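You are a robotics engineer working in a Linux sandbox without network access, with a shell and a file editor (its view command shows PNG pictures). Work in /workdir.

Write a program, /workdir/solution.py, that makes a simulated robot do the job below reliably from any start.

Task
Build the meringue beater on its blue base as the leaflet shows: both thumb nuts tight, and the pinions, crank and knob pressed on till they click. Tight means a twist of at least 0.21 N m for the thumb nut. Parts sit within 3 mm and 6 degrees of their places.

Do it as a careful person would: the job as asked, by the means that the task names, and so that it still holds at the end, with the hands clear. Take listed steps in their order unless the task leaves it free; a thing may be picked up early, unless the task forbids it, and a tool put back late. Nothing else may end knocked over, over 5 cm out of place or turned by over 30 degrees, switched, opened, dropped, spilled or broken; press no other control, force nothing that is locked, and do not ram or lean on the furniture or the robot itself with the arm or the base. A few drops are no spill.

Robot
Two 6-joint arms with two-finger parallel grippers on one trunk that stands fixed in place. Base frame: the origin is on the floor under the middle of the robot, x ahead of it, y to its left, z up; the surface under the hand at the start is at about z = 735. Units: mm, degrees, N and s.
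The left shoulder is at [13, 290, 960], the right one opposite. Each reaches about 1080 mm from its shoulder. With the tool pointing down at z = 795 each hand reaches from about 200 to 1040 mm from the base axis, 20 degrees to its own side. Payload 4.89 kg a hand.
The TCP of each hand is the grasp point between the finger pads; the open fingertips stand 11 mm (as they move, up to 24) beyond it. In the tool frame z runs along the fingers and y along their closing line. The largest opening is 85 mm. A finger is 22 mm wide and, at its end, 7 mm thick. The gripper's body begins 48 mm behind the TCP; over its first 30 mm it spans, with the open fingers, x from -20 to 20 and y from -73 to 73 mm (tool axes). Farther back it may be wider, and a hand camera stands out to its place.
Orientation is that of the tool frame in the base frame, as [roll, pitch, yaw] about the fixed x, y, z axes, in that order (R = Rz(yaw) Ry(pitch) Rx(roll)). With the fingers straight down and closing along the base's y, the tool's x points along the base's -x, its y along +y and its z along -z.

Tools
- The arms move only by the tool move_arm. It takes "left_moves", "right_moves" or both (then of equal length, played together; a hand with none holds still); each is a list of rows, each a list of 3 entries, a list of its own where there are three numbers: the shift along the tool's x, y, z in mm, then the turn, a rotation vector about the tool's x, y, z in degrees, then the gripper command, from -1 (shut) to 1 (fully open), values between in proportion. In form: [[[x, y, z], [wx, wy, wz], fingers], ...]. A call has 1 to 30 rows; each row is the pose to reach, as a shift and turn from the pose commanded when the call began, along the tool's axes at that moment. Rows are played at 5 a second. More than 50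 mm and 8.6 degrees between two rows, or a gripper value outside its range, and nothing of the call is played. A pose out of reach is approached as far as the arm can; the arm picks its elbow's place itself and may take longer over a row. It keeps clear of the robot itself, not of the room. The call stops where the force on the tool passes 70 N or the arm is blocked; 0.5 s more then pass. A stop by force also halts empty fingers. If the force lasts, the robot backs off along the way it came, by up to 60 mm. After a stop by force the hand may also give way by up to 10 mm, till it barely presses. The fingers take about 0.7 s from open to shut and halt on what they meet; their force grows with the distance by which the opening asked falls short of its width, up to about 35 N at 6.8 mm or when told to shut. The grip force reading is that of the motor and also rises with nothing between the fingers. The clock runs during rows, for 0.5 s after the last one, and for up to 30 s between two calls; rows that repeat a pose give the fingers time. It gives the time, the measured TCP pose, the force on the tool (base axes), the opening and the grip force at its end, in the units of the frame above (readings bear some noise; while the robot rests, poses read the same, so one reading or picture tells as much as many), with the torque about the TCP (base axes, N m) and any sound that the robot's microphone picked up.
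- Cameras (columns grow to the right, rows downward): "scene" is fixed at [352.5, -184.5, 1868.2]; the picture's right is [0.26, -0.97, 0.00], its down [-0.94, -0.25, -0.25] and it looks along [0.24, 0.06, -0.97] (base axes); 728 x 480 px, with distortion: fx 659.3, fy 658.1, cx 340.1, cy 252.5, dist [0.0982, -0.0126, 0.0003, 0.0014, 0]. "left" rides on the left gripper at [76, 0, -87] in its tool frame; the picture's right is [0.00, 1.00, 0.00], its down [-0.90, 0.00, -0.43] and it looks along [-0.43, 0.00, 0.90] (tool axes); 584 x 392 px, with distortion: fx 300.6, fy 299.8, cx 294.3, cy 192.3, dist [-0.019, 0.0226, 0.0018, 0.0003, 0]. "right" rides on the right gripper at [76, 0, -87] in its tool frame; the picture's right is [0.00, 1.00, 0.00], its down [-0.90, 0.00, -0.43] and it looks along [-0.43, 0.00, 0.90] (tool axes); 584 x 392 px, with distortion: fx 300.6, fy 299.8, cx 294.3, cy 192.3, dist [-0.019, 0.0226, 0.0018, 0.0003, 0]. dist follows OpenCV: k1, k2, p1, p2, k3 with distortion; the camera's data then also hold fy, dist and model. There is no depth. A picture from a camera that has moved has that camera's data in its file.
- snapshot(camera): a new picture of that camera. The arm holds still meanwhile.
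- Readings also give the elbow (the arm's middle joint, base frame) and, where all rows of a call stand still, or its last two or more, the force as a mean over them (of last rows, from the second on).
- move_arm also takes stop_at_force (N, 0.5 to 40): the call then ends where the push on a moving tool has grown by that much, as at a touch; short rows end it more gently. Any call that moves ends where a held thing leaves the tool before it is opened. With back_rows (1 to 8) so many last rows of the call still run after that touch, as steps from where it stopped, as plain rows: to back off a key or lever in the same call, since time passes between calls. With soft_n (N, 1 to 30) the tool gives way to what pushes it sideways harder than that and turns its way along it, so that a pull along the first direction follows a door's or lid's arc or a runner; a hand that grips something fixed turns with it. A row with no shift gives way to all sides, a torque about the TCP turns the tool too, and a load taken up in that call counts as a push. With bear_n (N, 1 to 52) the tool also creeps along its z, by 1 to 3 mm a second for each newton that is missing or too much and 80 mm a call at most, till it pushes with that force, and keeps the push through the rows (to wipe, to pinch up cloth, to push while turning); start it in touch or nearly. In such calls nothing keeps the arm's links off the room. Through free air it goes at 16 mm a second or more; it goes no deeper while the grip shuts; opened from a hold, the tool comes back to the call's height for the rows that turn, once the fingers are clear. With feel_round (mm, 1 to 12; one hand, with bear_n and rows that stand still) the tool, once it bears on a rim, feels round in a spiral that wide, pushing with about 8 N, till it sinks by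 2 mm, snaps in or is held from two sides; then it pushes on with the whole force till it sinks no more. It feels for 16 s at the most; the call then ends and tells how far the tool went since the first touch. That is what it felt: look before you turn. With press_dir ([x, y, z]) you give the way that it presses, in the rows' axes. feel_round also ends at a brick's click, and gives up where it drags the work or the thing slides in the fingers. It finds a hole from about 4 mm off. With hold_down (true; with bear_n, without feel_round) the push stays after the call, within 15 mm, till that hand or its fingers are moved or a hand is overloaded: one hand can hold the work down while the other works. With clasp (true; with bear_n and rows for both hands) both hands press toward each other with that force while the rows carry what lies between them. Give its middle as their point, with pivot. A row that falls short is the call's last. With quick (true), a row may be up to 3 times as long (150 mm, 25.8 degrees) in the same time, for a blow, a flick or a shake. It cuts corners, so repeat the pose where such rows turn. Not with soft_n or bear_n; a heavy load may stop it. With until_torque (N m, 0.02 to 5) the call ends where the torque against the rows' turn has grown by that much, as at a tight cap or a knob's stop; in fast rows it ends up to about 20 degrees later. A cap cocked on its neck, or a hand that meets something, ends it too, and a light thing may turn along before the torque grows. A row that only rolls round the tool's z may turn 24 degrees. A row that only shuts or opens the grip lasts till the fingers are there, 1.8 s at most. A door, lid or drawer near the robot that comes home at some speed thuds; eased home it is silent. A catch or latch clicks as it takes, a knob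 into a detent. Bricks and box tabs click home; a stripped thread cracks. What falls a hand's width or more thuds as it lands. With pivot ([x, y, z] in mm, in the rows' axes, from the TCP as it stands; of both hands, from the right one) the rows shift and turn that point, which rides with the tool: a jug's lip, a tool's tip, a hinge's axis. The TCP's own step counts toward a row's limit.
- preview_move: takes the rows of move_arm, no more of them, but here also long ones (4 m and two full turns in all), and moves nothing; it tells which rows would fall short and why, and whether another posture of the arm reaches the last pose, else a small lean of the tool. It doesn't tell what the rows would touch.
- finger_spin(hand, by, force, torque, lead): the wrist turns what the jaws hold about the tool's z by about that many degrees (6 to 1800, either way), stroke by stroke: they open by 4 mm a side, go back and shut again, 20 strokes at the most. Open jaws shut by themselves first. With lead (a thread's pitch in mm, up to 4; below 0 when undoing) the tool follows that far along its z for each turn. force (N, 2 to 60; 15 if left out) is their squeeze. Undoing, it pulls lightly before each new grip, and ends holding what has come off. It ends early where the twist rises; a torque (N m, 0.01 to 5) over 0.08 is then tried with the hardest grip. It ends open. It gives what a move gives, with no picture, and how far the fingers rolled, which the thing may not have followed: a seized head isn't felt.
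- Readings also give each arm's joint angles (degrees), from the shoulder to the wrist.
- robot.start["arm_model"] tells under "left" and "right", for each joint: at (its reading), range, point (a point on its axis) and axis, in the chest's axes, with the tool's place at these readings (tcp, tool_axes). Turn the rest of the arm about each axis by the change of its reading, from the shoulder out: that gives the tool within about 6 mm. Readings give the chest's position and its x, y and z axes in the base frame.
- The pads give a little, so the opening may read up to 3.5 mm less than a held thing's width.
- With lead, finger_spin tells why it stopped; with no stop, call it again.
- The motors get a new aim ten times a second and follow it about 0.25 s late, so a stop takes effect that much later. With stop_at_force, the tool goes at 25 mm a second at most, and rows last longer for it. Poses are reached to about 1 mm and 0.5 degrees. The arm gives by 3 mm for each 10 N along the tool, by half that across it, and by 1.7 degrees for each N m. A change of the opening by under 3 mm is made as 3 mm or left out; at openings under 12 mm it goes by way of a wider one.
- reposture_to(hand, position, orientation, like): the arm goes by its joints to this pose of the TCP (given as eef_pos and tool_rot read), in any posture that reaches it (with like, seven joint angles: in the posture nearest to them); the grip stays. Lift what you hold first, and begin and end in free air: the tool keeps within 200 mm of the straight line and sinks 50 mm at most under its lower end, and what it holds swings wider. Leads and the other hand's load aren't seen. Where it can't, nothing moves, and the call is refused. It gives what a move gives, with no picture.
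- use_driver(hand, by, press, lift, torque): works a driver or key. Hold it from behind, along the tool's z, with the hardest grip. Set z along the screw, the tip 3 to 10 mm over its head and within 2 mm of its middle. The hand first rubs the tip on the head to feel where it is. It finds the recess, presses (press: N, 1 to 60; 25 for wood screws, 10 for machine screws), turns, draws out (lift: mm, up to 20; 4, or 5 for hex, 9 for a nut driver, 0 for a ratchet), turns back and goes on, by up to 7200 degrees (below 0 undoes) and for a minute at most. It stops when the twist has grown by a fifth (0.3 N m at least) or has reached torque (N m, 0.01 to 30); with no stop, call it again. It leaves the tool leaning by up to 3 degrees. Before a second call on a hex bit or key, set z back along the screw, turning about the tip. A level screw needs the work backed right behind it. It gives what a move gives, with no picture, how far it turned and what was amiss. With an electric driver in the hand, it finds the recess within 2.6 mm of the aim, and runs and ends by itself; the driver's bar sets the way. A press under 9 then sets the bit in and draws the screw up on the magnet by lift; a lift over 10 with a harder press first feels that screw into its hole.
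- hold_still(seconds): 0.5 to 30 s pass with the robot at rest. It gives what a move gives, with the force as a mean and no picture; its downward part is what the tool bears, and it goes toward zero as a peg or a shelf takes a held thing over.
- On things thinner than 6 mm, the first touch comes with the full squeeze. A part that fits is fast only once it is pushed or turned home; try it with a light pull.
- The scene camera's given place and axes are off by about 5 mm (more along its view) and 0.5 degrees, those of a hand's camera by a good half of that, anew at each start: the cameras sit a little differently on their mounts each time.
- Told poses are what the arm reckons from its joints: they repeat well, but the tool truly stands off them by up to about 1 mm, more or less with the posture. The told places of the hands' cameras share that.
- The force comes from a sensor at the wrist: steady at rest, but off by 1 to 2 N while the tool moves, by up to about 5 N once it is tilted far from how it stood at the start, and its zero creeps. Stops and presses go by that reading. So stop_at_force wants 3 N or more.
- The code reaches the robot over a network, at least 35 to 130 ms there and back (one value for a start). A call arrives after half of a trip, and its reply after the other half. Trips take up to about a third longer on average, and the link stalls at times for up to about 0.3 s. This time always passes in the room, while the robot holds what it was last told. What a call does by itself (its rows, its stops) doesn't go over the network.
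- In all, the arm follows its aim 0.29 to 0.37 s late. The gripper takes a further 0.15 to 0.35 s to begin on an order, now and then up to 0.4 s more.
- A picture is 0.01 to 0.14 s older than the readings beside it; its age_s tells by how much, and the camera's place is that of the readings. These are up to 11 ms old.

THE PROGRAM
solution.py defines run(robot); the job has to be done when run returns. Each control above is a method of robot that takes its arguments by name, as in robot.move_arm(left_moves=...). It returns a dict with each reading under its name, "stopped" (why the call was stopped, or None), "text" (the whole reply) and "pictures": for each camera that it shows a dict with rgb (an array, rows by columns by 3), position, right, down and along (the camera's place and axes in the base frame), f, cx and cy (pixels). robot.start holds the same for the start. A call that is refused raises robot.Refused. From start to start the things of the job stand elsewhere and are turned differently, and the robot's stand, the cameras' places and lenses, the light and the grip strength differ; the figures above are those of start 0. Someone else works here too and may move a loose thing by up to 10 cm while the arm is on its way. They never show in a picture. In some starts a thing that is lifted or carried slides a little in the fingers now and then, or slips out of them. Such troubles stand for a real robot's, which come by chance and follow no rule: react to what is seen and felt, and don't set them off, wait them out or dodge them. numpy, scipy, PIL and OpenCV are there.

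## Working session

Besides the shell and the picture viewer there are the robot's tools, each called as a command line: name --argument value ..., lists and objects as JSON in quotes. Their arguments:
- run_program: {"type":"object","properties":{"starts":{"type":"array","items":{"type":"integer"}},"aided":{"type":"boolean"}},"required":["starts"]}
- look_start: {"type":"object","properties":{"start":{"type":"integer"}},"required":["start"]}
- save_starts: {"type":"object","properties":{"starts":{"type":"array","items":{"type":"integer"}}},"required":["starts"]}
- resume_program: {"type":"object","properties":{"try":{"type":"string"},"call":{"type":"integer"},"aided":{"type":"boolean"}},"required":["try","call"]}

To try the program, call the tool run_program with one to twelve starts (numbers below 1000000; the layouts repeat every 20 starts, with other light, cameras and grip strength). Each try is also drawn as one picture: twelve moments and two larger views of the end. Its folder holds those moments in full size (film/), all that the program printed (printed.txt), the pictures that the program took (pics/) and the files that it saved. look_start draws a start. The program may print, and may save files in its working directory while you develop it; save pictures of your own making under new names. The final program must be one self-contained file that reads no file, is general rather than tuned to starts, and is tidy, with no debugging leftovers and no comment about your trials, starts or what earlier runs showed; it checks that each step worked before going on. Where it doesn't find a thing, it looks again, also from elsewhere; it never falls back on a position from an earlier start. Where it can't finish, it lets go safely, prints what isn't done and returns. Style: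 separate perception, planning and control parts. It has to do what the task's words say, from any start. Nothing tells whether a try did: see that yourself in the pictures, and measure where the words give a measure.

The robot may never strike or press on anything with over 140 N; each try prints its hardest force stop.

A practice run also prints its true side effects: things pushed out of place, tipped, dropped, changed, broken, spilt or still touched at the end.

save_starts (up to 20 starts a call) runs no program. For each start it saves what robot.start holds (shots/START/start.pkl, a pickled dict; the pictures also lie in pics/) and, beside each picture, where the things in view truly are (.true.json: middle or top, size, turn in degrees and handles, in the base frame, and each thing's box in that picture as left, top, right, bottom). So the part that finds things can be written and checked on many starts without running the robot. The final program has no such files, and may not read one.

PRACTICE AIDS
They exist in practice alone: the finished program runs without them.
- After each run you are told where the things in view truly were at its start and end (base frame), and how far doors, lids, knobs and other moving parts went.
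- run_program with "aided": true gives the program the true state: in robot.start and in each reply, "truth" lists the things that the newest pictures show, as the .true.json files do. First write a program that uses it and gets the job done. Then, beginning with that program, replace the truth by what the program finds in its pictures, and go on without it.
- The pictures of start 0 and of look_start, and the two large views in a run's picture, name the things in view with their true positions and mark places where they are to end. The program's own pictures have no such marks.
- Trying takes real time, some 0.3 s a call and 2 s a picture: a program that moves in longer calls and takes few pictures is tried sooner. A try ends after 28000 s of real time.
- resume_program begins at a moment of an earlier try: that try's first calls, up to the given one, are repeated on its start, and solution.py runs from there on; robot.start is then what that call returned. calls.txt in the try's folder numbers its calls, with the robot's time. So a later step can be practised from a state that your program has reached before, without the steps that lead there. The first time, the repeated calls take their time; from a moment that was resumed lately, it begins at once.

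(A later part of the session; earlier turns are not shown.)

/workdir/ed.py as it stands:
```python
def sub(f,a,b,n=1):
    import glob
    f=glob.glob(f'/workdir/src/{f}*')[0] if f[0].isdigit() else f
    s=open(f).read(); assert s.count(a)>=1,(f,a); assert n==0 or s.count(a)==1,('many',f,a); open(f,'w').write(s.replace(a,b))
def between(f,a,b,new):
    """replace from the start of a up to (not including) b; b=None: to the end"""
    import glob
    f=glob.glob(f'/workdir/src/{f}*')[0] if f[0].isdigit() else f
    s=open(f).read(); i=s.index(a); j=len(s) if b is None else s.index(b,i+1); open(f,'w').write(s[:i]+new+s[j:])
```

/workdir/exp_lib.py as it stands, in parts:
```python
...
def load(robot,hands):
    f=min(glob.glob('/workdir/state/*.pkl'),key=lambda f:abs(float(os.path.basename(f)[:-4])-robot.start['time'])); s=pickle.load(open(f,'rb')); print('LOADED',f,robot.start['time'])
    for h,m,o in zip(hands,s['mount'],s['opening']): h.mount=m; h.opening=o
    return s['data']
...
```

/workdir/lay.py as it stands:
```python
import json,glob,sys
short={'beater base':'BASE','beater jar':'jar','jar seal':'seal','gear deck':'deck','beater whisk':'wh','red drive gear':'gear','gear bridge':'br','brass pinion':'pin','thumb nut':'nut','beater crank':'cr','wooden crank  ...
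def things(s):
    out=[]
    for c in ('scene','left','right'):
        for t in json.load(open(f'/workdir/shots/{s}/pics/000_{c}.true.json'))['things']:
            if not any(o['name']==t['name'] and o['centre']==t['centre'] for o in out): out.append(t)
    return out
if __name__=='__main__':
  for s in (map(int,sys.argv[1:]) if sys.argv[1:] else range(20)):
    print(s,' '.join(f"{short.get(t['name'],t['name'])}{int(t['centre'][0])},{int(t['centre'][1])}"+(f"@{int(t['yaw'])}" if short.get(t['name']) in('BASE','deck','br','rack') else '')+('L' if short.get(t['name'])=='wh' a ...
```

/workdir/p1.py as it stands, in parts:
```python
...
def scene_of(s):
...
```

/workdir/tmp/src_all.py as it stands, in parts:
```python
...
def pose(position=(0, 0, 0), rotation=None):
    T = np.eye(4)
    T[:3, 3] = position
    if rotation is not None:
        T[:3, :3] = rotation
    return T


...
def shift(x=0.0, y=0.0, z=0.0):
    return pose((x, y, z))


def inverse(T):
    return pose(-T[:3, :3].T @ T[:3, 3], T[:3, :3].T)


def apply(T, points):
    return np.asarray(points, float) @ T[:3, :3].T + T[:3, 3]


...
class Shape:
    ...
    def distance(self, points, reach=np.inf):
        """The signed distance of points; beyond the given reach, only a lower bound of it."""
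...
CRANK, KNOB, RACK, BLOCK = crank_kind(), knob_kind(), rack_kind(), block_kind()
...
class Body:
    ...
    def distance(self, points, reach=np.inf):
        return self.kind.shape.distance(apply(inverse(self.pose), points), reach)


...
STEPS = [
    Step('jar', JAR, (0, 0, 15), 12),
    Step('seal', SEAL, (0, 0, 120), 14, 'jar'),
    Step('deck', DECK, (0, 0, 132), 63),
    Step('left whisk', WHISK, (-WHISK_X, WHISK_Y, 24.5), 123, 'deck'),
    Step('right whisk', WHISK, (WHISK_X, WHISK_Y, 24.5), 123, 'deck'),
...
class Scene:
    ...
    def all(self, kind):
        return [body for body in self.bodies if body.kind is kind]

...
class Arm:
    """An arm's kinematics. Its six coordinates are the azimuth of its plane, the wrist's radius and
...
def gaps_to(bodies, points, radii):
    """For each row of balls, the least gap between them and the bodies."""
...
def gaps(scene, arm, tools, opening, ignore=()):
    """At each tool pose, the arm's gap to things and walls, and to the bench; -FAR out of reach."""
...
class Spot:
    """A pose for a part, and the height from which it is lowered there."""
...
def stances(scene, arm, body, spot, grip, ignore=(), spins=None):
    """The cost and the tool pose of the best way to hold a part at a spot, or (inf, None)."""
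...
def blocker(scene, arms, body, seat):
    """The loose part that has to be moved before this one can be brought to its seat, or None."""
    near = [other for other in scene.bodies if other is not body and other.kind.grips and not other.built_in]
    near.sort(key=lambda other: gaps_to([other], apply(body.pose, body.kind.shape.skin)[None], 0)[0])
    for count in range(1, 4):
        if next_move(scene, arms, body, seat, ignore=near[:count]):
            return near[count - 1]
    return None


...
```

```bash
cd /workdir && cat dv.py s2.py p1.py all2.sh exp_lib.py; python3 lay.py
```

```text
"""dev: load the sources + drawing helpers"""
import os; os.environ.setdefault('OMP_NUM_THREADS','1'); os.environ.setdefault('OPENBLAS_NUM_THREADS','1')
import pickle, glob, time, json, build
_src=build.source(); open('/workdir/tmp/src_all.py','w').write(_src)
exec(compile(_src,'/workdir/tmp/src_all.py','exec'))
np.set_printoptions(precision=2,suppress=True,linewidth=170)
def tool_of(s,h): return pose(s[h+'_eef_pos'],Rotation.from_euler('xyz',s[h+'_tool_rot'],degrees=True).as_matrix())
def load_views(files):
    R=[pickle.load(open(f,'rb')) for f in files]; out=[]; M={}
    for h in ('left','right'):
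        sh=[r['pictures'][h] for r in R if h in r['pictures'] and r['state'][h+'_width']>84]
        if sh: M[h]=find_mount(sh)[0]
    for f,r in zip(files,R):
        h,p=list(r['pictures'].items())[0]; T=tool_of(r['state'],h)
        v=Picture(p,T,M[h],r['state'][h+'_width']); v.name=f.split('/')[-1][:-4]; v.truth=r.get('truth'); v.hand=h; out.append(v)
    return out
def show(v,bodies,half=None,size=400,c=None,gain=1.2,others=(),label=''):
    if half is None:
        s=-size/v.height; M=np.array([[s,0,-s*v.width],[0,s,size]]); dims=(int(-s*v.width),size)
    else:
        c=bodies[0].middle if c is None else np.array(c,float); u=v.project(c); d=(c-v.eye)@v.camera[:3,2]
        s=-size/(2*half*v.data['f']/d); M=np.array([[s,0,size/2-s*u[0]],[0,s,size/2-s*u[1]]]); dims=(size,size)
    im=np.clip(cv2.warpAffine(v.data['rgb'][:,:,::-1],M,dims,flags=cv2.INTER_CUBIC)*gain,0,255).astype(np.uint8)
    for b in bodies:
        P,_=outline_in(v,b.kind,b.pose,[o for o in list(bodies)+list(others) if o is not b],2000)
        for q in v.project(apply(b.pose,P))*s+M[:,2]: cv2.circle(im,tuple(np.round(q*8).astype(int)),6,(0,255,0),-1,cv2.LINE_AA,3)
    cv2.putText(im,getattr(v,'name','')+' '+label,(3,14),0,0.45,(0,255,255),1)
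    return im
def grid(ims,n,out='/workdir/tmp/a.png'):
    ims=list(ims)
    while len(ims)%n: ims.append(np.zeros_like(ims[0]))
    cv2.imwrite(out,np.vstack([np.hstack(ims[i:i+n]) for i in range(0,len(ims),n)]))
def pv(f):
    r=pickle.load(open(f if f.endswith('.pkl') else f+'.pkl','rb')); h,p=list(r['pictures'].items())[0]; T=tool_of(r['state'],h)
    v=Picture(p,T,inverse(T)@r['camera'],r['state'][h+'_width']); v.name=f.split('/')[-1]; v.hand=h; v.tool=T; return v
def last(): return sorted(glob.glob('/workdir/runs/*'))[-1]+'/'
def survey_views(s):
    d=glob.glob(f'/workdir/runs/01[12]_start{20+s}')[0]
    return load_views([f'{d}/{h}{k}.pkl' for h in ('left','right') for k in range(3)])
def ortho(V,level,area,cell=1.0):
    x,y=np.meshgrid(np.arange(area[2],area[0],-cell),np.arange(area[3],area[1],-cell),indexing='ij'); P=np.dstack([x,y,np.full_like(x,735+level)]); out=[]
    for v in V:
        px=v.project(P); out.append(np.clip(v.sample(v.image,px)*v.contains(px)[...,None]*1.1,0,255).astype(np.uint8)[...,::-1])
    return out
KINDS={k.name:k for k in (BASE,JAR,SEAL,DECK,WHISK,PINION,GEAR,BRIDGE,NUT,CRANK,KNOB,RACK,BLOCK,BRIDGE_REST,LEAFLET)}
def saved_bodies(s): return [Body(KINDS[n],T) for n,T in pickle.load(open(f'/workdir/tmp/scene{s}.pkl','rb'))[2]]
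from dv import *
import sys
from lay import things
NAMES={'base':'beater base','jar':'beater jar','seal':'jar seal','deck':'gear deck','whisk':'beater whisk','gear':'red drive gear','bridge':'gear bridge','pinion':'brass pinion','nut':'thumb nut','crank':'beater crank','knob':'wooden crank knob','rack':'whisk rack','leaflet':'leaflet','block':'gear block','bridge rest':'bridge rest'}
for s in map(int,sys.argv[1:]):
    V=survey_views(s); t=time.time()
    tr=things(s)+[x for v in V for x in v.truth or []]
    bench=find_bench(Overview(V,*WHOLE_AREA)); O=Overview(V,bench.low,bench.high); B=[]; out=''
    for kind in (LEAFLET,BASE,DECK,RACK,SEAL,GEAR,BRIDGE,JAR,NUT,PINION,WHISK,CRANK,BLOCK,KNOB):
        F=detect(O,kind,B); n=0; out+=f' {kind.name[:4]}:'
        for _,T in F:
            b=Body(kind,T)
            if overlaps(b,B): continue
            sc,sup=_,0
            e=min([norm(b.middle[:2]-x['centre'][:2]) for x in tr if x['name']==NAMES[kind.name]] or [-1])
            if n<kind.count:
                B.append(b); out+=f'{sc*100:.0f}/{sup*100:.0f}'+(f'!{e:.0f}' if abs(e)>3 else '')+','
                O.hide(b)
                if kind is LEAFLET: O.confine(bench)
                if kind is BRIDGE: B.append(Body(BRIDGE_REST,T@shift(z=-16))); O.hide(B[-1])
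            elif n==kind.count or e<12: out+=f'({sc*100:.0f}/{sup*100:.0f}'+'*'*int(0<=e<12)+')'
            n+=1
    print(s,f'{time.time()-t:.0f}s',out,flush=True)
    pickle.dump((bench.low,bench.high,[(b.kind.name,b.pose) for b in B]),open(f'tmp/scene{s}.pkl','wb'))
from dv import *
import sys
from lay import things
NAMES={'base':'beater base','jar':'beater jar','seal':'jar seal','deck':'gear deck','whisk':'beater whisk','gear':'red drive gear','bridge':'gear bridge','pinion':'brass pinion','nut':'thumb nut','crank':'beater crank','knob':'wooden crank knob'}
def scene_of(s):
    lo,hi,B=pickle.load(open(f'tmp/scene{s}.pkl','rb')); sc=Scene(); sc.bench=Bench(lo,hi)
    V=survey_views(s); tr=[x for v in V for x in v.truth]
    for n,T in B:
        b=Body(KINDS[n],T)
        if n in NAMES:
            t=min([x for x in tr if x['name']==NAMES[n]],key=lambda x:norm(b.middle[:2]-x['centre'][:2]))
            if norm(b.middle[:2]-t['centre'][:2])>30:
                if n=='whisk': b.pose=shift(878,35,739)@turn(z=-42)@WHISK.rests[2].pose
                else: b.pose=shift(*(t['centre'][:2]-b.middle[:2]))@b.pose
        sc.bodies.append(b)
    ev=front_evidence(sc.base,V,sc.others(sc.base))
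    if ev<0: sc.base.pose=sc.base.pose@turn(z=180)
    t=[x for x in tr if x['name']=='beater base'][0]
    return sc,f"ev {abs(ev):.2f} yawerr {wrap(heading(sc.base.pose)-t['yaw']):.0f}"
if __name__=='__main__':
  arms=[Arm(1),Arm(-1)]
  for s in map(int,sys.argv[1:]):
    sc,out=scene_of(s); t0=time.time(); at={a:shift(300,450*a.side,1080)@turn(y=180) for a in arms}
    if 'tow_plan' in globals():
        d=tow_shift(sc,arms); out+=f' tow{d}'; sc.move_beater(shift(*d))
    for st in STEPS:
        for k in range(4):
            t=time.time(); m=plan_step(sc,arms,st); t=time.time()-t
            if m is None:
                out+=f' [{st.name}: NONE]'; b=[b for b in sc.all(st.kind) if not b.built_in][0]; b.pose=sc.seat(st); b.built_in=True; sc.built[st.name]=b; break
            b=m.body; g=m.grip; c,place=stances(sc,m.arm,b,m.spot,g)
            vp=viewpoints(sc,m.arm,b.middle,130+.55*b.kind.shape.size,ignore=[b])
            r1=vp and route(sc,m.arm,at[m.arm],vp[0][1],85.2); r2=vp and route(sc,m.arm,vp[0][1],m.pick@shift(z=-60),g.opening)
            up=shift(z=20)@m.pick; hov=shift(z=m.spot.rise+35)@place; hov=m.arm.tools(m.arm.drawn_in(m.arm.coordinates(hov[None])))[0]
            r3=route(sc,m.arm,up,hov,g.width,b,g.held)
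            at[m.arm]=place@shift(z=-60)
            flag=''.join(n for n,r in zip('abc',(r1,r2,r3)) if not r)
            if flag or g.lean or m.cost>8 or not m.spot.seat or t>3: out+=f" {b.kind.name}{'' if m.spot.seat else '>bench'}:{'LR'[m.arm.side<0]}{g.lean}c{m.cost:.0f}"+(f'({t:.0f}s)' if t>2.5 else '')+('!'+flag if flag else '')
            b.pose=place@g.held
            if m.spot.seat: b.built_in=True; sc.built[st.name]=b; break
    print(s,f'{time.time()-t0:.0f}s',out,flush=True)
python3 $1 0 1 2 3 4 5 6 7 8 9 > tmp/o1.txt 2>&1 &
python3 $1 10 11 12 13 14 15 16 17 18 19 > tmp/o2.txt 2>&1; wait; cat tmp/o1.txt tmp/o2.txt
# dev experiment helpers (appended to the sources)
import pickle, os, sys, glob
np.set_printoptions(precision=2,suppress=True,linewidth=170)
KINDS={k.name:k for k in (BASE,JAR,SEAL,DECK,WHISK,PINION,GEAR,BRIDGE,NUT,CRANK,KNOB,RACK,BLOCK,BRIDGE_REST,LEAFLET)}
DOWN=turn(y=180)
def extra(h):
    r=h.reply; return ' | '.join(l for l in r['text'].split('\n') if l.strip() and l.split(':')[0] not in r and not l.startswith('truth'))[:400]
def say(h,tag=''):
    print(f"{h.reply['time']:.1f}",tag,h.name[0],h.tool[:3,3],'w',h.width,'gf',h.reply[h.name+'_gripper_force'],'F',h.force,'M',h.torque,(h.stopped or '')[:70],h.heard,extra(h),flush=True)
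def keep(h,p,name):
    pickle.dump({'pictures':{h.name:p.data},'state':{k:v for k,v in h.reply.items() if k not in('pictures','truth')},'camera':p.camera},open(name+'.pkl','wb')); return p
def save(tag,hands,data):
    t=max(h.reply['time'] for h in hands)
    pickle.dump({'mount':[h.mount for h in hands],'opening':[h.opening for h in hands],'data':data},open(f'/workdir/state/{t:.1f}.pkl','wb')); print('SAVED',tag,t,flush=True)
def load(robot,hands):
    f=min(glob.glob('/workdir/state/*.pkl'),key=lambda f:abs(float(os.path.basename(f)[:-4])-robot.start['time'])); s=pickle.load(open(f,'rb')); print('LOADED',f,robot.start['time'])
    for h,m,o in zip(hands,s['mount'],s['opening']): h.mount=m; h.opening=o
    return s['data']
def travel(h,T,z=1010):
    a=h.tool.copy(); b=T.copy(); z=max(z,a[2,3],b[2,3]); a[2,3]=z; b[2,3]=z
    if z-h.tool[2,3]>3: h.line(a,settle=0)
    h.line(b,settle=0)
    if z-T[2,3]>.1: h.line(T)
def view(h,point,dist,yaw,lean=0,up=10,z=1010,name=None):
    R=turn(z=yaw)@turn(y=-lean)@DOWN; al=(R@turn(y=up))[:3,:3]@NOMINAL_MOUNT[:3,2]
    T=shift(*(np.array(point)-al*dist-R[:3,:3]@NOMINAL_MOUNT[:3,3]))@R
    if z: travel(h,T,z)
    else: h.line(T)
    h.play([T]*2); p=h.shoot()
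    return keep(h,p,name) if name else p
def find(kind,xy,pics,rests=None,yaw=None,others=(),z=0,radius=6):
    res=[]
    for rest in rests or kind.rests[:1]:
        turns=(0,) if yaw is not None or not rest.period else np.arange(0,rest.period,min(10,rest.period/8))
        for T in search(kind,shift(xy[0],xy[1],735+z)@turn(z=yaw or 0)@rest.pose,pics,others,radius,turns,keep=2):
            T=fit([Body(kind,T)],pics,np.array([5,5,1.5,.2,.2,10]),others)@T; res.append((support(kind,T,pics,others),T))
    s,T=max(res,key=lambda r:r[0]); print('found',kind.name,T[:3,3],round(heading(T),2),'sup',round(s,2),flush=True); return T
def spun(T,yaw): return shift(*T[:3,3])@turn(z=yaw)
def take(h,T,g,squeeze=0):
    tool=T@inverse(g.held); h.opening=g.opening
    travel(h,shift(z=40)@tool); h.line(tool,step=10); h.line(tool); say(h,'at grip')
    held=inverse(h.tool)@T
    h.set_jaws(squeeze); h.play([h.tool]*3); say(h,'shut')
    h.line(shift(z=30)@h.tool,step=8); say(h,'lifted'); return held
def inhand(h,kind,held,name):
    p=keep(h,h.shoot(),name); T=h.tool@held
    T2=fit([Body(kind,T)],[p],np.array([1,.05,.5,.1,2,.1]),axes=h.tool[:3,:3],centre=h.tool[:3,3])@T
    new=inverse(h.tool)@T2; print('inhand',kind.name,new[:3,3]-held[:3,3],rotation_vector(new@inverse(held)),'sup',round(support(kind,T2,[p]),2),flush=True); return new
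def lower(h,held,T,above,below=4,force=8,z=1010,step=1.5,name=None):
    tool=T@inverse(held); travel(h,shift(z=above)@tool,z); h.line(shift(z=above)@tool,settle=2); say(h,'above')
    if name: keep(h,h.shoot(),name)
    h.line(shift(z=-below)@tool,step=step,stop_at_force=force); say(h,'down'); print('   z',round((h.tool@held)[2,3]-735,1))
def bear(h,held,n,rows=6,**kw):
    h.play([h.tool]*rows,bear_n=n,**kw); say(h,f'bear{n}'); print('   z',round((h.tool@held)[2,3]-735,1))
def release(h,opening,up=40):
    h.set_jaws(opening); h.play([h.tool]*3); h.line(shift(z=up)@h.tool,step=10)
def park(h): travel(h,shift(330,h.side*420,1050)@DOWN)
def side(h,name,z=830,yaw=-20,dist=230,lean=50,at=(679,-57)):
    return view(h,(at[0],at[1],z),dist,yaw,lean=lean,up=0,name=name)
0 BASE681,-56@-89 jar477,150 seal720,150 deck731,-307@-93 wh577,204L wh784,182 gear525,-447 br615,-305@-90 pin578,68 pin565,-131 nut572,159 nut521,-8 cr410,-201 kn816,394 rack685,305@-90 leaf922,-40
1 BASE760,-109@-90 jar588,114 seal673,345 deck845,-336@-87 wh901,261 wh721,367L gear556,-163 br731,-340@-90 pin655,-335 pin548,-66 nut872,-55 nut561,-284 cr487,-275 kn840,58 gear block637,-275 bridge rest725,-340
2 BASE823,-26@-89 jar716,166 seal887,164 deck890,-285@-90 wh923,236 wh733,262 gear607,-424 br774,-271@-78 pin555,74 pin710,67 nut616,8 nut694,-82 cr594,-49 kn497,185 rack835,305@-90 gear block687,-225
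3 BASE679,-57@-90 jar547,397 seal693,143 deck739,-307@-95 wh771,184 wh785,18 gear451,-176 br631,-290@-90 pin451,-100 pin498,190 nut555,-359 nut543,-20 cr453,-278 kn328,49 bridge rest625,-290 gear block537,-225
4 BASE700,-33@-91 jar513,371 seal679,190 deck737,-310@-85 wh490,217 wh695,372 gear447,-35 br615,-298@-84 pin461,-156 pin531,143 nut420,-211 nut462,-336 cr570,-51 kn568,23 bridge rest610,-299 gear block537,-225
5 BASE806,-86@-83 jar647,317 seal835,111 deck888,-359@-84 wh710,170 wh878,35L gear516,-167 br781,-340@-90 pin694,-72 pin607,-138 nut648,-388 nut580,-39 cr575,-287 kn670,92 rack835,255@-90 bridge rest775,-340
6 BASE768,-48@-144 jar700,138 seal840,151 deck840,-285@-90 wh697,286 wh708,385 gear519,-230 br731,-290@-90 pin583,-94 pin637,294 nut512,-93 nut529,17 cr571,-355 kn551,180 bridge rest725,-290 gear block637,-225
7 BASE762,-101@170 jar454,202 seal763,97 deck836,-299@-86 wh805,375 wh598,8 gear598,-400 br707,-349@-88 pin686,195 pin534,-252 nut551,-173 nut555,-121 cr603,-188 kn617,277 rack785,255@-90 gear block637,-275
8 BASE820,-95@-92 jar546,107 seal873,111 deck890,-335@-90 wh877,112 wh769,57 gear613,-120 br778,-359@-87 pin741,127 pin928,-198 nut622,8 nut695,-353 cr550,-404 kn928,-47 bridge rest773,-359 gear block687,-275
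9 BASE811,-37@-80 jar523,72 seal754,163 deck836,-302@85 wh681,56 wh607,338 gear641,-146 br715,-299@-89 pin649,38 pin593,-41 nut552,-199 nut493,-146 cr619,-359 kn450,207 rack785,305@-90 gear block637,-225
10 BASE654,-58@-91 jar575,158 seal745,157 deck738,-290@-86 wh763,336 wh817,218 gear429,-380 br623,-293@-90 pin771,18 pin551,-9 nut416,202 nut421,-203 cr502,-339 kn532,-145 rack685,305@-90 gear block537,-225
11 BASE878,-99@-87 jar635,-132 seal942,101 deck942,-329@-97 wh787,216L wh798,286 gear637,-1 br831,-340@-90 pin639,148 pin993,-144 nut763,92 nut690,87 cr724,-364 kn843,61 gear block737,-275 bridge rest825,-340
12 BASE682,-56@-87 jar468,53 seal744,152 deck738,-295@-94 wh464,276 wh667,191 gear401,-252 br615,-290@-93 pin788,-82 pin512,-83 nut559,54 nut380,-92 cr478,-317 kn484,402 rack685,305@-90 bridge rest609,-290
13 BASE844,-87@174 jar716,113 seal895,135 deck890,-285@-90 wh612,213 wh881,88L gear746,-486 br770,-297@-82 pin909,44 pin639,-89 nut663,-28 nut652,-301 cr533,-125 kn714,340 bridge rest765,-297 gear block687,-225
14 BASE577,-109@162 jar631,69 seal784,74 deck791,-269@-95 wh751,28L wh528,154 gear674,-501 br681,-331@-93 pin786,-36 pin472,-341 nut516,-235 nut520,61 cr538,-350 kn706,377 rack735,255@-90 gear block587,-275
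15 BASE769,-29@-94 jar649,158 seal783,156 deck839,-299@-90 wh766,136 wh644,351 gear650,-96 br734,-278@-90 pin709,268 pin437,118 nut662,-283 nut515,157 cr604,-383 kn660,-28 bridge rest728,-278 gear block637,-225
16 BASE775,-82@-90 jar462,-72 seal744,105 deck847,-301@-87 wh755,370 wh803,72 gear628,-182 br727,-366@-84 pin606,1 pin566,-64 nut596,-385 nut885,-31 cr492,-310 kn599,172 gear block637,-275 bridge rest722,-366
17 BASE755,-39@-88 jar464,4 seal799,146 deck791,-262@-87 wh537,238 wh803,167 gear465,-282 br672,-309@-83 pin599,17 pin456,113 nut630,74 nut550,-134 cr677,-495 kn630,316 gear block587,-225 bridge rest667,-310
18 BASE850,-40@-100 jar710,199 seal846,160 deck880,-294@-91 wh604,161 wh691,325 gear584,-9 br781,-290@-90 pin691,-113 pin586,-325 nut576,-180 nut570,-265 cr798,-490 kn656,54 gear block687,-225 rack835,305@-90
19 BASE690,-53@-95 jar451,226 seal699,144 deck778,-392@-110 wh590,197 wh461,69 gear443,-375 br627,-308@-79 pin565,93 pin539,-114 nut391,-108 nut486,-64 cr443,-266 kn544,26 bridge rest622,-309 gear block537,-225
```

View /workdir/start0/pics/000_scene.png

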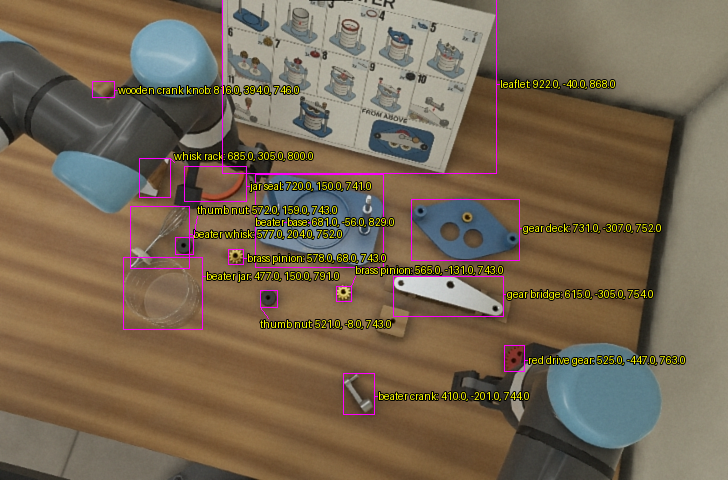

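```bash
cd /workdir && python3 - <<'E'
from ed import *
sub('45','''    near.sort(key=lambda other: gaps_to([other], apply(body.pose, body.kind.shape.skin)[None], 0)[0])
''','''    near.sort(key=lambda other: other.distance(apply(body.pose, body.kind.shape.skin)).min())
''')
E
cat > p2.py <<'E'
from p1 import *
arms=[Arm(1),Arm(-1)]
sc,out=scene_of(3)
for st in STEPS[:11]:
    b=[b for b in sc.all(st.kind) if not b.built_in][0]; b.pose=sc.seat(st); b.built_in=True; sc.built[st.name]=b
b=sc.all(CRANK)[0]; print(b.pose)
seat=Spot(sc.seat(STEPS[11]),21,True)
for g in CRANK.grips:
    row=[]
    for nm,sp in (('here',Spot(b.pose)),('up',Spot(shift(500,0,735))),('seat',seat)):
        tool=sp.pose@inverse(g.held)
        row.append((nm,round(tool[2,2],2),[round(stances(sc,a,b,sp,g)[0],1) for a in arms],np.array(gaps(sc,arms[1],tool[None],g.width,[b])).ravel(),np.array(gaps(sc,arms[1],tool[None],g.opening,[b])).ravel()))
    print(g.lean,*row)
E
python3 p2.py
```

```text
[[   0.76    0.03    0.65  427.08]
 [   0.65    0.03   -0.76 -282.36]
 [  -0.04    1.     -0.    745.  ]
 [   0.      0.      0.      1.  ]]
0 ('here', np.float64(0.0), [inf, inf], array([-60., -60.]), array([-60., -60.])) ('up', np.float64(-1.0), [np.float64(0.5), np.float64(0.5)], array([60. ,  2.5]), array([60.  ,  3.79])) ('seat', np.float64(-1.0), [np.float64(5.0), np.float64(5.2)], array([  4.99, 178.36]), array([  7.79, 179.64]))
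15 ('here', np.float64(-0.01), [inf, inf], array([-60., -60.]), array([-60., -60.])) ('up', np.float64(-0.97), [np.float64(1.2), np.float64(1.2)], array([60.  ,  2.36]), array([60. ,  3.6])) ('seat', np.float64(-0.97), [np.float64(6.1), np.float64(6.6)], array([  6.36, 178.22]), array([  7.6 , 179.46]))
15 ('here', np.float64(0.01), [inf, inf], array([-60., -60.]), array([-60., -60.])) ('up', np.float64(-0.97), [np.float64(2.1), np.float64(2.1)], array([38.61,  2.36]), array([38.61,  3.6 ])) ('seat', np.float64(-0.97), [np.float64(6.6), np.float64(6.2)], array([  6.36, 178.22]), array([  7.6 , 179.46]))
0 ('here', np.float64(0.0), [inf, inf], array([-60., -60.]), array([-60., -60.])) ('up', np.float64(-1.0), [np.float64(2.0), np.float64(2.0)], array([29.49,  2.5 ]), array([29.49,  3.79])) ('seat', np.float64(-1.0), [np.float64(5.3), np.float64(4.9)], array([  4.99, 178.36]), array([  7.79, 179.64]))
15 ('here', np.float64(0.01), [inf, inf], array([-60., -60.]), array([-60., -60.])) ('up', np.float64(-0.97), [np.float64(inf), np.float64(inf)], array([7.33, 2.36]), array([7.33, 3.6 ])) ('seat', np.float64(-0.97), [np.float64(7.0), np.float64(6.1)], array([  6.36, 178.22]), array([  7.6 , 179.46]))
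15 ('here', np.float64(-0.01), [inf, inf], array([-60., -60.]), array([-60., -60.])) ('up', np.float64(-0.97), [np.float64(2.1), np.float64(2.1)], array([58.83,  2.36]), array([58.83,  3.6 ])) ('seat', np.float64(-0.97), [np.float64(6.4), np.float64(6.3)], array([  6.36, 178.22]), array([  7.6 , 179.46]))
40 ('here', np.float64(-0.64), [inf, np.float64(inf)], array([23.09,  0.84]), array([23.09,  1.12])) ('up', np.float64(-0.77), [np.float64(2.7), np.float64(4.2)], array([60.  ,  6.53]), array([60.  ,  7.16])) ('seat', np.float64(-0.77), [inf, inf], array([-60., -60.]), array([-60., -60.]))
40 ('here', np.float64(0.64), [inf, inf], array([-60., -60.]), array([-60., -60.])) ('up', np.float64(-0.77), [np.float64(3.6), np.float64(3.1)], array([51.78,  6.53]), array([51.78,  7.16])) ('seat', np.float64(-0.77), [np.float64(10.1), np.float64(10.2)], array([  6.52, 182.41]), array([ 11.16, 183.03]))
40 ('here', np.float64(0.64), [inf, inf], array([-60., -60.]), array([-60., -60.])) ('up', np.float64(-0.77), [np.float64(4.6), np.float64(3.0)], array([40.27,  6.53]), array([40.27,  7.16])) ('seat', np.float64(-0.77), [np.float64(9.0), np.float64(8.9)], array([  6.52, 182.41]), array([ 11.16, 183.03]))
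40 ('here', np.float64(-0.64), [inf, np.float64(inf)], array([23.09, -3.01]), array([23.09, -3.01])) ('up', np.float64(-0.77), [np.float64(2.9), np.float64(3.5)], array([60.  ,  6.53]), array([60.  ,  7.16])) ('seat', np.float64(-0.77), [inf, inf], array([-60., -60.]), array([-60., -60.]))
90 ('here', np.float64(-1.0), [np.float64(1.1), np.float64(0.8)], array([46.82,  1.77]), array([41.97,  2.33])) ('up', np.float64(0.0), [inf, inf], array([-60., -60.]), array([-60., -60.])) ('seat', np.float64(0.0), [inf, inf], array([-60., -60.]), array([-60., -60.]))
90 ('here', np.float64(1.0), [inf, inf], array([-60., -60.]), array([-60., -60.])) ('up', np.float64(-0.0), [inf, inf], array([-60., -60.]), array([-60., -60.])) ('seat', np.float64(-0.0), [inf, inf], array([-60., -60.]), array([-60., -60.]))
90 ('here', np.float64(1.0), [inf, inf], array([-60., -60.]), array([-60., -60.])) ('up', np.float64(0.0), [inf, inf], array([-60., -60.]), array([-60., -60.])) ('seat', np.float64(-0.0), [inf, inf], array([-60., -60.]), array([-60., -60.]))
90 ('here', np.float64(-1.0), [inf, np.float64(1.4)], array([46.82,  1.77]), array([41.97,  2.33])) ('up', np.float64(-0.0), [inf, inf], array([-60., -60.]), array([-60., -60.])) ('seat', np.float64(0.0), [inf, inf], array([-60., -60.]), array([-60., -60.]))
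```

```bash
cd /workdir && ls; cat p0.py; for f in e3.py e4.py e5.py; do echo "#### $f"; cat $f; done | cut -c1-220
```

```text
__pycache__
all2.sh
build.py
c1.py
crop.py
d1.py
d2.py
d3.py
devlib.py
dims.py
dv.py
e1.py
e2.py
e3.py
e4.py
e5.py
e6.py
ed.py
exp_lib.py
flt.sh
lay.py
m1.py
m2.py
m3.py
m4.py
m5.py
m6.py
meas.py
ortho_dev.py
p0.py
p1.py
p2.py
pics
runs
s1.py
s2.py
s3.py
s4.py
s5.py
s6.py
s7.py
s8.py
s9.py
shots
solution.py
src
start0
state
t1.py
tmp
v.py
from dv import *
for k in KINDS.values():
    for i,g in enumerate(k.grips):
        T=inverse(g.held); out=[]
        for op in (g.opening,g.width+2):
            b=hand_balls(round(op)); d=k.shape.distance(apply(T,b[:,:3]))-b[:,3]; out.append(round(float(d.min()),1))
        b=hand_balls(round(g.width))
        lows=[round(float((apply(r.pose@T,b[:,:3])[:,2]-b[:,3]).min()),1) for r in k.rests]
        print(k.name,i,'lean',g.lean,'zdir',T[:3,2],'gap open/near',out,'bench',lows)
#### e3.py
def run(robot):
    L,R=hands=Hand(robot,'left'),Hand(robot,'right')
    D=load(robot,hands); B=shift(678.8,-56.6,735)@turn(z=-90.2)
    for k,(xy,x) in enumerate((((771,183),-WHISK_X),)):
        T=find(WHISK,xy,[view(L,(*xy,850),150,y,name=f'whisk{k}_{y}',z=1040) for y in (-100,-20)])
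        held=take(L,spun(T,-20),WHISK.grips[0]); travel(L,shift(z=150)@L.tool,0)
        lower(L,held,spun(B@shift(x,WHISK_Y,24.5),-20),130,below=4,z=1070,step=4); release(L,24,50); L.opening=85.2
    save('whisks',hands,D); park(L)
    T=find(PINION,(451,-100),[view(R,(451,-100,745),150,y,z=980) for y in (80,0)])
    held=take(R,spun(T,0),PINION.grips[0]); travel(R,shift(z=180)@R.tool,0); keep(R,R.shoot(),'pinion_in')
    lower(R,held,spun(B@shift(WHISK_X,WHISK_Y,148),0),22,below=2,z=980,name='pinion_above')
    for n in (5,10,15,20,25,30,35,40,45,50):
        bear(R,held,n)
        if R.clicked: break
    keep(R,R.shoot(),'pinion_on'); release(R,37); R.opening=85.2; view(R,(679,-57,890),150,0,name='pinion_done',z=980); park(R)
    save('pinion1',hands,D)
    T=find(PINION,(498,190),[view(L,(498,190,745),150,y,z=980) for y in (-80,0)])
    held=take(L,spun(T,0),PINION.grips[0]); travel(L,shift(z=180)@L.tool,0)
    lower(L,held,spun(B@shift(-WHISK_X,WHISK_Y,148),0),22,below=2,z=980)
    bear(L,held,50,rows=15); release(L,37); L.opening=85.2; side(L,'s5',885,-10,150,55); park(L)
    save('pinion2',hands,D)
    T=find(GEAR,(451,-176),[view(R,(451,-176,760),170,y,z=980) for y in (80,0)])
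    held=take(R,spun(T,0),GEAR.grips[0]); travel(R,shift(z=180)@R.tool,0); keep(R,R.shoot(),'gear_in')
    lower(R,held,spun(B@shift(0,GEAR_Y,134.4),0),35,below=3,z=1000,name='gear_above'); bear(R,held,6); release(R,27); R.opening=85.2; view(R,(679,-57,890),150,0,name='gear_done',z=980)
    save('gear',hands,D)
    T=find(BRIDGE,(631,-290),[view(R,(631,-290,755),200,y,z=980,name=f'bridge{y}') for y in (80,0)],yaw=-90,radius=16)
    g=min(BRIDGE.grips[:2],key=lambda g:(T@inverse(g.held))[1,0]); held=take(R,T,g); travel(R,shift(z=200)@R.tool,0); inhand(R,BRIDGE,held,'bridge_in')
    lower(R,held,B@shift(0,0,166),32,below=3,z=1000,name='bridge_above'); bear(R,held,6); release(R,62); R.opening=85.2; view(R,(679,-57,900),170,0,name='bridge_done',z=980); park(R)
    side(L,'s6',895,-10,170,55)
    save('bridge',hands,D)
#### e4.py
def full(h): print({k:v for k,v in h.reply.items() if not k.startswith(('left','right','chest','truth','pictures','text'))}, h.reply['text'][-300:].replace('\n','|'))
def run(robot):
    L,R=hands=Hand(robot,'left'),Hand(robot,'right')
    D=load(robot,hands); R.opening=0
    R.line(shift(z=-24)@R.tool,step=1.5,stop_at_force=8); say(R); full(R)
    for n in (10,16,20):
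        R.play([R.tool]*6,bear_n=n); say(R); full(R)
    release(R,37,30); R.set_jaws(0); R.play([R.tool]*3)
    R.line(shift(z=-24)@R.tool,step=1.5,stop_at_force=5); say(R)
    for n in (20,30,40,50):
        R.play([R.tool]*8,bear_n=n); say(R); full(R)
#### e5.py
def full(h): print({k:v for k,v in h.reply.items() if not k.startswith(('left','right','chest','truth','pictures','text'))})
def run(robot):
    L,R=hands=Hand(robot,'left'),Hand(robot,'right')
    D=load(robot,hands); B=shift(679.3,-56.6,735)@turn(z=-90.3); park(L)
    T=find(NUT,(555,-359),[view(R,(555,-359,745),150,y,z=980) for y in (80,0)])
    held=take(R,spun(T,0),NUT.grips[0]); travel(R,shift(z=200)@R.tool,0); held=inhand(R,NUT,held,'nut_in')
    tool=spun(B@shift(POST_X,0,200),0)@inverse(held); travel(R,tool,990)
    view(L,(679,-139,930),120,-70,lean=58,up=-3,name='nut_side',z=1060) if False else None
    lower(R,held,spun(B@shift(POST_X,0,180),0),14,below=3,z=0,name='nut_above',force=5); bear(R,held,5); save('nut on',hands,D)
    for k in range(4):
        R.read(robot.finger_spin(hand='right',by=720,force=15,torque=0.3,lead=1.25)); say(R,'spin'); full(R); print(rotation_vector(R.tool@inverse(DOWN)))
        print([t['centre'] for t in robot.snapshot(camera='right')['truth'] if t['name']=='thumb nut'])
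        if R.stopped: break
    keep(R,R.shoot(),'nut_spun'); save('nut spun',hands,D)
```

```bash
cd /workdir && ls runs; cut -c1-200 runs/008*/printed.txt | tail -50; cut -c1-200 runs/009*/printed.txt | tail -50
```

```text
002_start0
003_start0
004_start0
004_start1
004_start10
004_start11
004_start2
004_start3
004_start4
004_start5
004_start6
004_start7
004_start8
004_start9
005_start23
005_start3
005_start43
005_start63
006_start3
007_start3
008_start3
009_start3
010_start3
011_start20
011_start21
011_start22
011_start23
011_start24
011_start25
011_start26
011_start27
011_start28
011_start29
012_start30
012_start31
012_start32
012_start33
012_start34
012_start35
012_start36
012_start37
012_start38
012_start39
464.2 bear10 r [667.1 -77.6 913.1] w 20.4 gf 34.9 F [-1.6 -0.8 10.5] M [-0.05  0.08 -0.02]  
   part z-735 151.5153248319773
466.2 bear15 r [667.1 -77.6 913. ] w 20.4 gf 34.6 F [-2.6 -1.1 14. ] M [-0.07  0.06  0.  ]  
   part z-735 151.41532483197727
468.1 bear20 r [667.1 -77.6 912.8] w 20.4 gf 34.7 F [-3.7 -1.5 20.6] M [-0.1   0.1  -0.01]  
   part z-735 151.2147111301083
470.0 bear25 r [667.4 -77.6 909.6] w 20.4 gf 34.6 F [-3.9 -1.9 22. ] M [-0.1   0.12  0.  ]  
   part z-735 148.01452575386884
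472.0 bear30 r [668.3 -77.7 902.2] w 20.4 gf 34.6 F [-2.4 -1.2 24.6] M [-0.18  0.09 -0.01]  
   part z-735 140.6143979536032
473.9 bear35 r [668.4 -77.6 902.1] w 20.4 gf 34.2 F [-4.8 -2.5 35.6] M [-0.18  0.18 -0.01]  
   part z-735 140.51439795360318
475.9 bear40 r [668.4 -77.6 902. ] w 20.4 gf 35.3 F [-5.5 -2.6 39.6] M [-0.23  0.18  0.  ]  
   part z-735 140.4144555299663
477.8 bear45 r [668.5 -77.5 901.8] w 20.4 gf 35.1 F [-7.3 -3.3 45.5] M [-0.24  0.17 -0.01]  
   part z-735 140.2145940905085
479.8 bear50 r [668.4 -77.5 901.8] w 20.4 gf 34.9 F [-5.  -3.  49.6] M [-0.23  0.18  0.  ]  
   part z-735 140.21582048015284
SAVED pinion1 496.1
found pinion [498.36 189.64 734.63] 29.24 sup 0.35
517.1 at grip l [498.9 189.7 761.4] w 36.4 gf 0.1 F [-0.1 -0.4  0.4] M [ 0.04 -0.03 -0.01]  
520.2 shut l [498.9 189.7 761.4] w 20.9 gf 35.3 F [-0.1 -0.2  0.2] M [ 0.02 -0.03 -0.01]  
522.0 lifted l [498.7 189.7 791.4] w 20.9 gf 34.5 F [ 0.1 -0.3 -0.8] M [ 0.04  0.   -0.02]  
530.2 above l [668.  -35.  932.3] w 20.9 gf 35.0 F [ 0.3 -0.4 -0.2] M [ 0.04  0.03 -0.01]  
534.6 down l [667.3 -36.3 910.5] w 20.9 gf 35.2 F [-0.6  0.   6. ] M [ 0.05 -0.02 -0.01]  
   part z-735 148.73080133514338
538.3 bear50 l [668.3 -36.1 901.3] w 20.4 gf 35.0 F [-6.3  5.8 50. ] M [0.24 0.22 0.02]  
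   part z-735 139.52671704462
SAVED pinion2 555.8
found gear [ 451.   -175.84  735.25] 30.54 sup 0.36
576.7 at grip r [ 451.3 -175.9  786.9] w 26.7 gf 0.0 F [0.1 0.3 0. ] M [-0.03  0.02 -0.01]  
579.8 shut r [ 451.2 -176.1  786. ] w 10.8 gf 34.7 F [-0.2  0.   0.1] M [ 0.   -0.01  0.  ]  
581.5 lifted r [ 450.9 -176.3  816.6] w 10.8 gf 34.9 F [ 0.2  0.1 -0.7] M [-0.01  0.   -0.04]  
589.5 above r [699.2 -56.8 956.6] w 10.8 gf 35.3 F [ 0.6  0.3 -0.6] M [-0.04  0.08  0.02]  
595.8 down r [698.4 -56.5 920. ] w 10.8 gf 34.7 F [ 0.6 -1.7  4.4] M [-0.11  0.02  0.  ]  
   part z-735 133.34502814971313
597.9 bear6 r [698.3 -56.6 919.9] w 10.8 gf 34.8 F [2.2 0.  5.4] M [-0.06  0.03  0.  ]  
   part z-735 133.24464770228008
SAVED gear 608.3
found bridge [ 619.1  -289.48  750.69] -89.97 sup 0.93
632.0 at grip r [ 630.8 -289.1  770.6] w 64.0 gf 0.0 F [0.3 0.8 0.2] M [-0.11  0.04 -0.01]  
635.7 shut r [ 630.8 -289.1  770.6] w 47.6 gf 34.5 F [-0.6  0.9  0.9] M [-0.01 -0.01  0.02]  
637.5 lifted r [ 630.7 -289.1  801. ] w 47.6 gf 34.5 F [ 0.5  0.7 -1.4] M [-0.1   0.07 -0.02]  
inhand bridge [-0.24  0.03  0.51] [-0.04 -0.24  0.02] sup 0.8
646.8 above r [690.7 -56.3 952.3] w 47.6 gf 34.3 F [ 0.1  0.6 -1. ] M [-0.08  0.    0.01]  
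652.5 down r [691.  -56.3 920.4] w 47.6 gf 34.5 F [-1.  -0.3  3.9] M [-0.01  0.03 -0.02]  
   part z-735 165.48858451629087
654.4 bear6 r [690.9 -56.2 920. ] w 47.6 gf 35.1 F [1.4 0.4 6.1] M [-0.01 -0.06 -0.01]  
   part z-735 165.02758123369983
SAVED bridge 677.4
LOADED /workdir/state/416.7.pkl 456.2
460.6  r [666.7 -77.3 910.6] w 20.4 gf 35.4 F [ 0.2 -0.1  5.1] M [-0.01  0.06  0.01]  
{'stopped': None, 'time': 460.6} 0.4|right_gripper_force: 35.4|right_joint angles: [18.2, 32.5, 0.0, 82.5, 114.9, 89.6, 18.1]|right_elbow: [275.1, -342.1, 1318.0]|right joints allow a turn about the t
462.5  r [667.  -77.4 910.5] w 20.4 gf 34.5 F [-1.6 -0.6 10.1] M [-0.07  0.05  0.01]  
{'stopped': None, 'time': 462.5} 0.4|right_gripper_force: 34.5|right_joint angles: [18.2, 32.6, 0.0, 82.4, 115.0, 89.6, 18.1]|right_elbow: [275.1, -342.1, 1318.0]|right joints allow a turn about the t
464.6  r [667.1 -77.4 910.4] w 20.4 gf 35.0 F [-2.9 -1.5 16.3] M [-0.04  0.09  0.02]  
{'stopped': None, 'time': 464.6} 0.4|right_gripper_force: 35.0|right_joint angles: [18.2, 32.6, 0.0, 82.5, 115.1, 89.6, 18.1]|right_elbow: [275.1, -342.1, 1318.0]|right joints allow a turn about the t
466.5  r [667.1 -77.3 910.3] w 20.4 gf 35.0 F [-3.5 -1.5 18.4] M [-0.07  0.09  0.01]  
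{'stopped': None, 'time': 466.5} 0.4|right_gripper_force: 35.0|right_joint angles: [18.2, 32.6, 0.0, 82.5, 115.1, 89.7, 18.1]|right_elbow: [275.1, -342.1, 1318.0]|right joints allow a turn about the t
477.1  r [667.  -77.1 924.1] w 0.0 gf 28.0 F [0.2 0.5 1.4] M [-0.07  0.04  0.01] stopped in row 8 (right hand): the force on the tool changed by as much as was asked; the commanded pose now lies on th
479.4  r [667.  -77.1 923.8] w 0.0 gf 25.1 F [-3.7 -2.  20.6] M [-0.05  0.17  0.01]  
{'stopped': None, 'time': 479.4} 0.0|right_gripper_force: 25.1|right_joint angles: [18.3, 31.8, 0.0, 81.7, 113.7, 89.7, 18.1]|right_elbow: [270.2, -342.9, 1321.1]|right joints allow a turn about the t
481.8  r [666.9 -77.1 922.9] w 0.0 gf 24.3 F [-5.5 -2.3 28.5] M [-0.17  0.19  0.02]  
{'stopped': None, 'time': 481.8, 'heard': 'snap'} pper_force: 24.3|right_joint angles: [18.3, 31.8, 0.0, 81.8, 114.0, 89.8, 18.1]|right_elbow: [271.0, -342.9, 1320.9]|right joints allow a turn about t
484.1  r [667.  -77.1 922.8] w 0.0 gf 25.1 F [-7.7 -3.5 38.9] M [-0.18  0.26  0.01]  
{'stopped': None, 'time': 484.1} .0|right_gripper_force: 25.1|right_joint angles: [18.3, 31.8, 0.0, 81.9, 114.1, 89.8, 18.1]|right_elbow: [271.0, -342.9, 1320.9]|right joints allow a turn about the to
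486.5  r [667.1 -77.  922.8] w 0.0 gf 25.2 F [-10.1  -4.7  50.8] M [-0.19  0.34  0.02]  
{'stopped': None, 'time': 486.5} .0|right_gripper_force: 25.2|right_joint angles: [18.3, 31.9, 0.0, 81.9, 114.2, 89.8, 18.1]|right_elbow: [271.0, -342.9, 1320.9]|right joints allow a turn about the to
```

```bash
cd /workdir && cat e6.py; grep -h "joints allow" -r runs/010*/calls.txt runs/010*/printed.txt | head -2 | cut -c1-400; cut -c1-330 runs/010*/printed.txt | tail -22; grep -h -A1 "shut" runs/00[67]*/printed.txt | cut -c1-90; python3 -c "
import pickle;s=pickle.load(open('shots/3/start.pkl','rb'));print(s['text'][-700:]);print([j['range'] for j in s['arm_model']['left']['joints']] if 'joints' in s['arm_model']['left'] else s['arm_model']['left'])"
```

```text
def run(robot):
    L,R=hands=Hand(robot,'left'),Hand(robot,'right')
    for h in hands:
        h.opening=85.2; arm=Arm(h.side)
        for k,x in enumerate((840,620,400)):
            T=arm.tools(arm.drawn_in(arm.coordinates(np.array([shift(x,230*h.side,1060)@DOWN]))))[0]
            travel(h,T,1060); h.line(T,settle=2)
            r=robot.snapshot(camera=h.name)
            pickle.dump({'pictures':r['pictures'],'state':{k:v for k,v in h.reply.items() if k not in('pictures','truth')},'truth':r.get('truth')},open(f'{h.name}{k}.pkl','wb'))
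            if h.stopped or norm(h.tool[:3,3]-T[:3,3])>2: say(h)
        travel(h,shift(320,h.side*450,1080)@DOWN,1060)
716.9 down r [ 677.9 -138.4  951.5] w 27.6 gf 34.7 F [-0.1  0.4  0.6] M [-0.04 -0.04  0.  ] stopped in row 8 (right hand): the force on the tool changed by as muc  
   z 187.6
718.9 bear5 r [ 678.3 -138.3  951.5] w 27.6 gf 35.6 F [-1.5  0.2  6. ] M [-0.1  -0.05 -0.01]   
   z 187.6
SAVED nut on 718.9
772.8 spin r [ 679.7 -140.   942.8] w 41.2 gf 0.0 F [ 0.2  0.5 -0.5] M [-0.07  0.04  0.  ]   
{'stopped': None, 'time': 772.8, 'stops so far': '1, the hardest at 108 N', 'fingers rolled': 720.0, 'strokes': 6}
[ 0.7 -0.4  0.6]
[[680.0, -140.0, 920.0], [543.0, -20.0, 743.0]]
829.4 spin r [ 679.5 -140.   940.9] w 41.2 gf 0.1 F [ 0.   0.2 -0.2] M [ 0.   -0.02  0.  ]   
{'stopped': None, 'time': 829.4, 'stops so far': '1, the hardest at 108 N', 'fingers rolled': 720.0, 'strokes': 6}
[ 0.9  -0.49  1.1 ]
[[680.0, -140.0, 918.0], [543.0, -20.0, 743.0]]
884.0 spin r [ 680.5 -140.5  938.2] w 41.2 gf 0.0 F [-0.1  0.2 -0.2] M [-0.03 -0.02 -0.03]   
{'stopped': None, 'time': 884.0, 'stops so far': '1, the hardest at 108 N', 'fingers rolled': 720.0, 'strokes': 6}
[ 2.1  -0.48  0.91]
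[[680.0, -140.0, 915.0], [543.0, -20.0, 743.0]]
901.1 spin r [ 680.1 -140.3  937.9] w 41.2 gf 0.1 F [0.2 0.2 0.1] M [-0.03  0.    0.  ] the twist at the wrist rose to the torque asked for  
{'stopped': 'the twist at the wrist rose to the torque asked for', 'time': 901.1, 'stops so far': '1, the hardest at 108 N', 'fingers rolled': 96.0, 'strokes': 3}
[  2.09   0.54 -77.31]
[[680.0, -140.0, 915.0], [543.0, -20.0, 743.0]]
SAVED nut spun 901.1
77.2 shut l [596.  396.6 844.6] w 4.1 gf 31.2 F [1.8 0.1 0. ] M [-0.03  0.21  0.02]  
79.0 lifted l [595.9 396.7 874.8] w 4.1 gf 31.9 F [ 0.5 -0.2 -3.6] M [ 0.02 -0.1  -0.01]  
--
130.5 shut l [742. 143. 763.] w 8.8 gf 34.9 F [ 0.3 -0.2 -0.4] M [0.   0.03 0.  ]  
132.2 lifted l [742.  144.2 792.5] w 8.8 gf 34.9 F [ 0.3  0.3 -1. ] M [-0.05  0.01 -0.01] 
--
211.4 shut r [ 726.9 -305.6  760.1] w 14.4 gf 34.3 F [-0.7  0.5  0. ] M [ 0.02 -0.07  0.02
213.1 lifted r [ 727.1 -305.5  789.5] w 14.4 gf 34.1 F [ 0.2  0.  -2.1] M [ 0.02  0.05 -0.
--
283.1 shut l [785.9  18.1 884.8] w 8.0 gf 34.7 F [ 0.2 -0.5  0.4] M [0.05 0.01 0.  ]  
284.9 lifted l [785.8  18.2 914.7] w 8.0 gf 34.8 F [ 0.9 -0.8 -1. ] M [ 0.1   0.11 -0.01] 
--
333.4 shut l [770.5 183.9 885.2] w 7.6 gf 35.0 F [ 1.1 -0.2  0. ] M [0.02 0.14 0.  ]  
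335.3 lifted l [770.5 184.  915.9] w 0.0 gf 27.8 F [ 0.1 -0.2 -0.3] M [ 0.01 -0.01 -0.02] 
time: 0.0
left_eef_pos: [554.3, 82.3, 1023.3]
left_tool_rot: [180.0, 0.0, -180.0]
left_ft_force: [0.0, 0.0, 0.0]
left_wrist_torque: [0.0, 0.0, 0.0]
left_width: 85.3
left_gripper_force: 0.1
left_joint angles: [21.4, 14.5, 0.0, 91.2, 105.7, 90.0, 21.5]
left_elbow: [156.0, 374.9, 1371.1]
right_eef_pos: [593.4, -347.9, 993.2]
right_tool_rot: [180.0, 0.0, -179.9]
right_ft_force: [0.0, 0.0, 0.0]
right_wrist_torque: [0.0, 0.0, 0.0]
right_width: 85.3
right_gripper_force: 0.1
right_joint angles: [-6.7, 7.8, 0.0, 104.1, 111.9, 90.0, -6.8]
right_elbow: [118.1, -420.0, 1381.0]
chest position: [-0.1, 0.1, 960.2]
chest axes: [[1.0, 0.0004, 0.0], [-0.0004, 1.0, 0.0], [0.0, 0.0, 1.0]]
{'at': [21.43, 14.49, 0.0, 91.21, 105.69, 89.99, 21.45], 'range': [[-170.0, 170.0], [-95.0, 112.0], [0.0, 0.0], [2.0, 164.0], [-66.0, 273.0], [-170.0, 170.0], [-175.0, 175.0]], 'point': [[60.0, 420.0, 0.0], [9.6, 291.5, 0.0], [9.6, 291.5, 0.0], [156.5, 374.6, 411.5], [507.7, 236.8, 305.4], [461.4, 118.5, 305.4], [554.4, 82.0, 205.3]], 'axis': [[0.0, 0.0, -1.0], [0.3653, 0.9309, 0.0], [0.0, 0.0, 0.0], [0.3653, 0.9309, 0.0], [-0.3653, -0.9309, 0.0], [0.9309, -0.3653, -0.0003], [0.0004, 0.0, 1.0]], 'slides': [False, False, False, False, False, False, False], 'tcp': [554.4, 82.0, 63.3], 'tool_axes': [[-1.0, -0.0005, 0.0004], [-0.0005, 1.0, 0.0], [-0.0004, 0.0, -1.0]]}
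```

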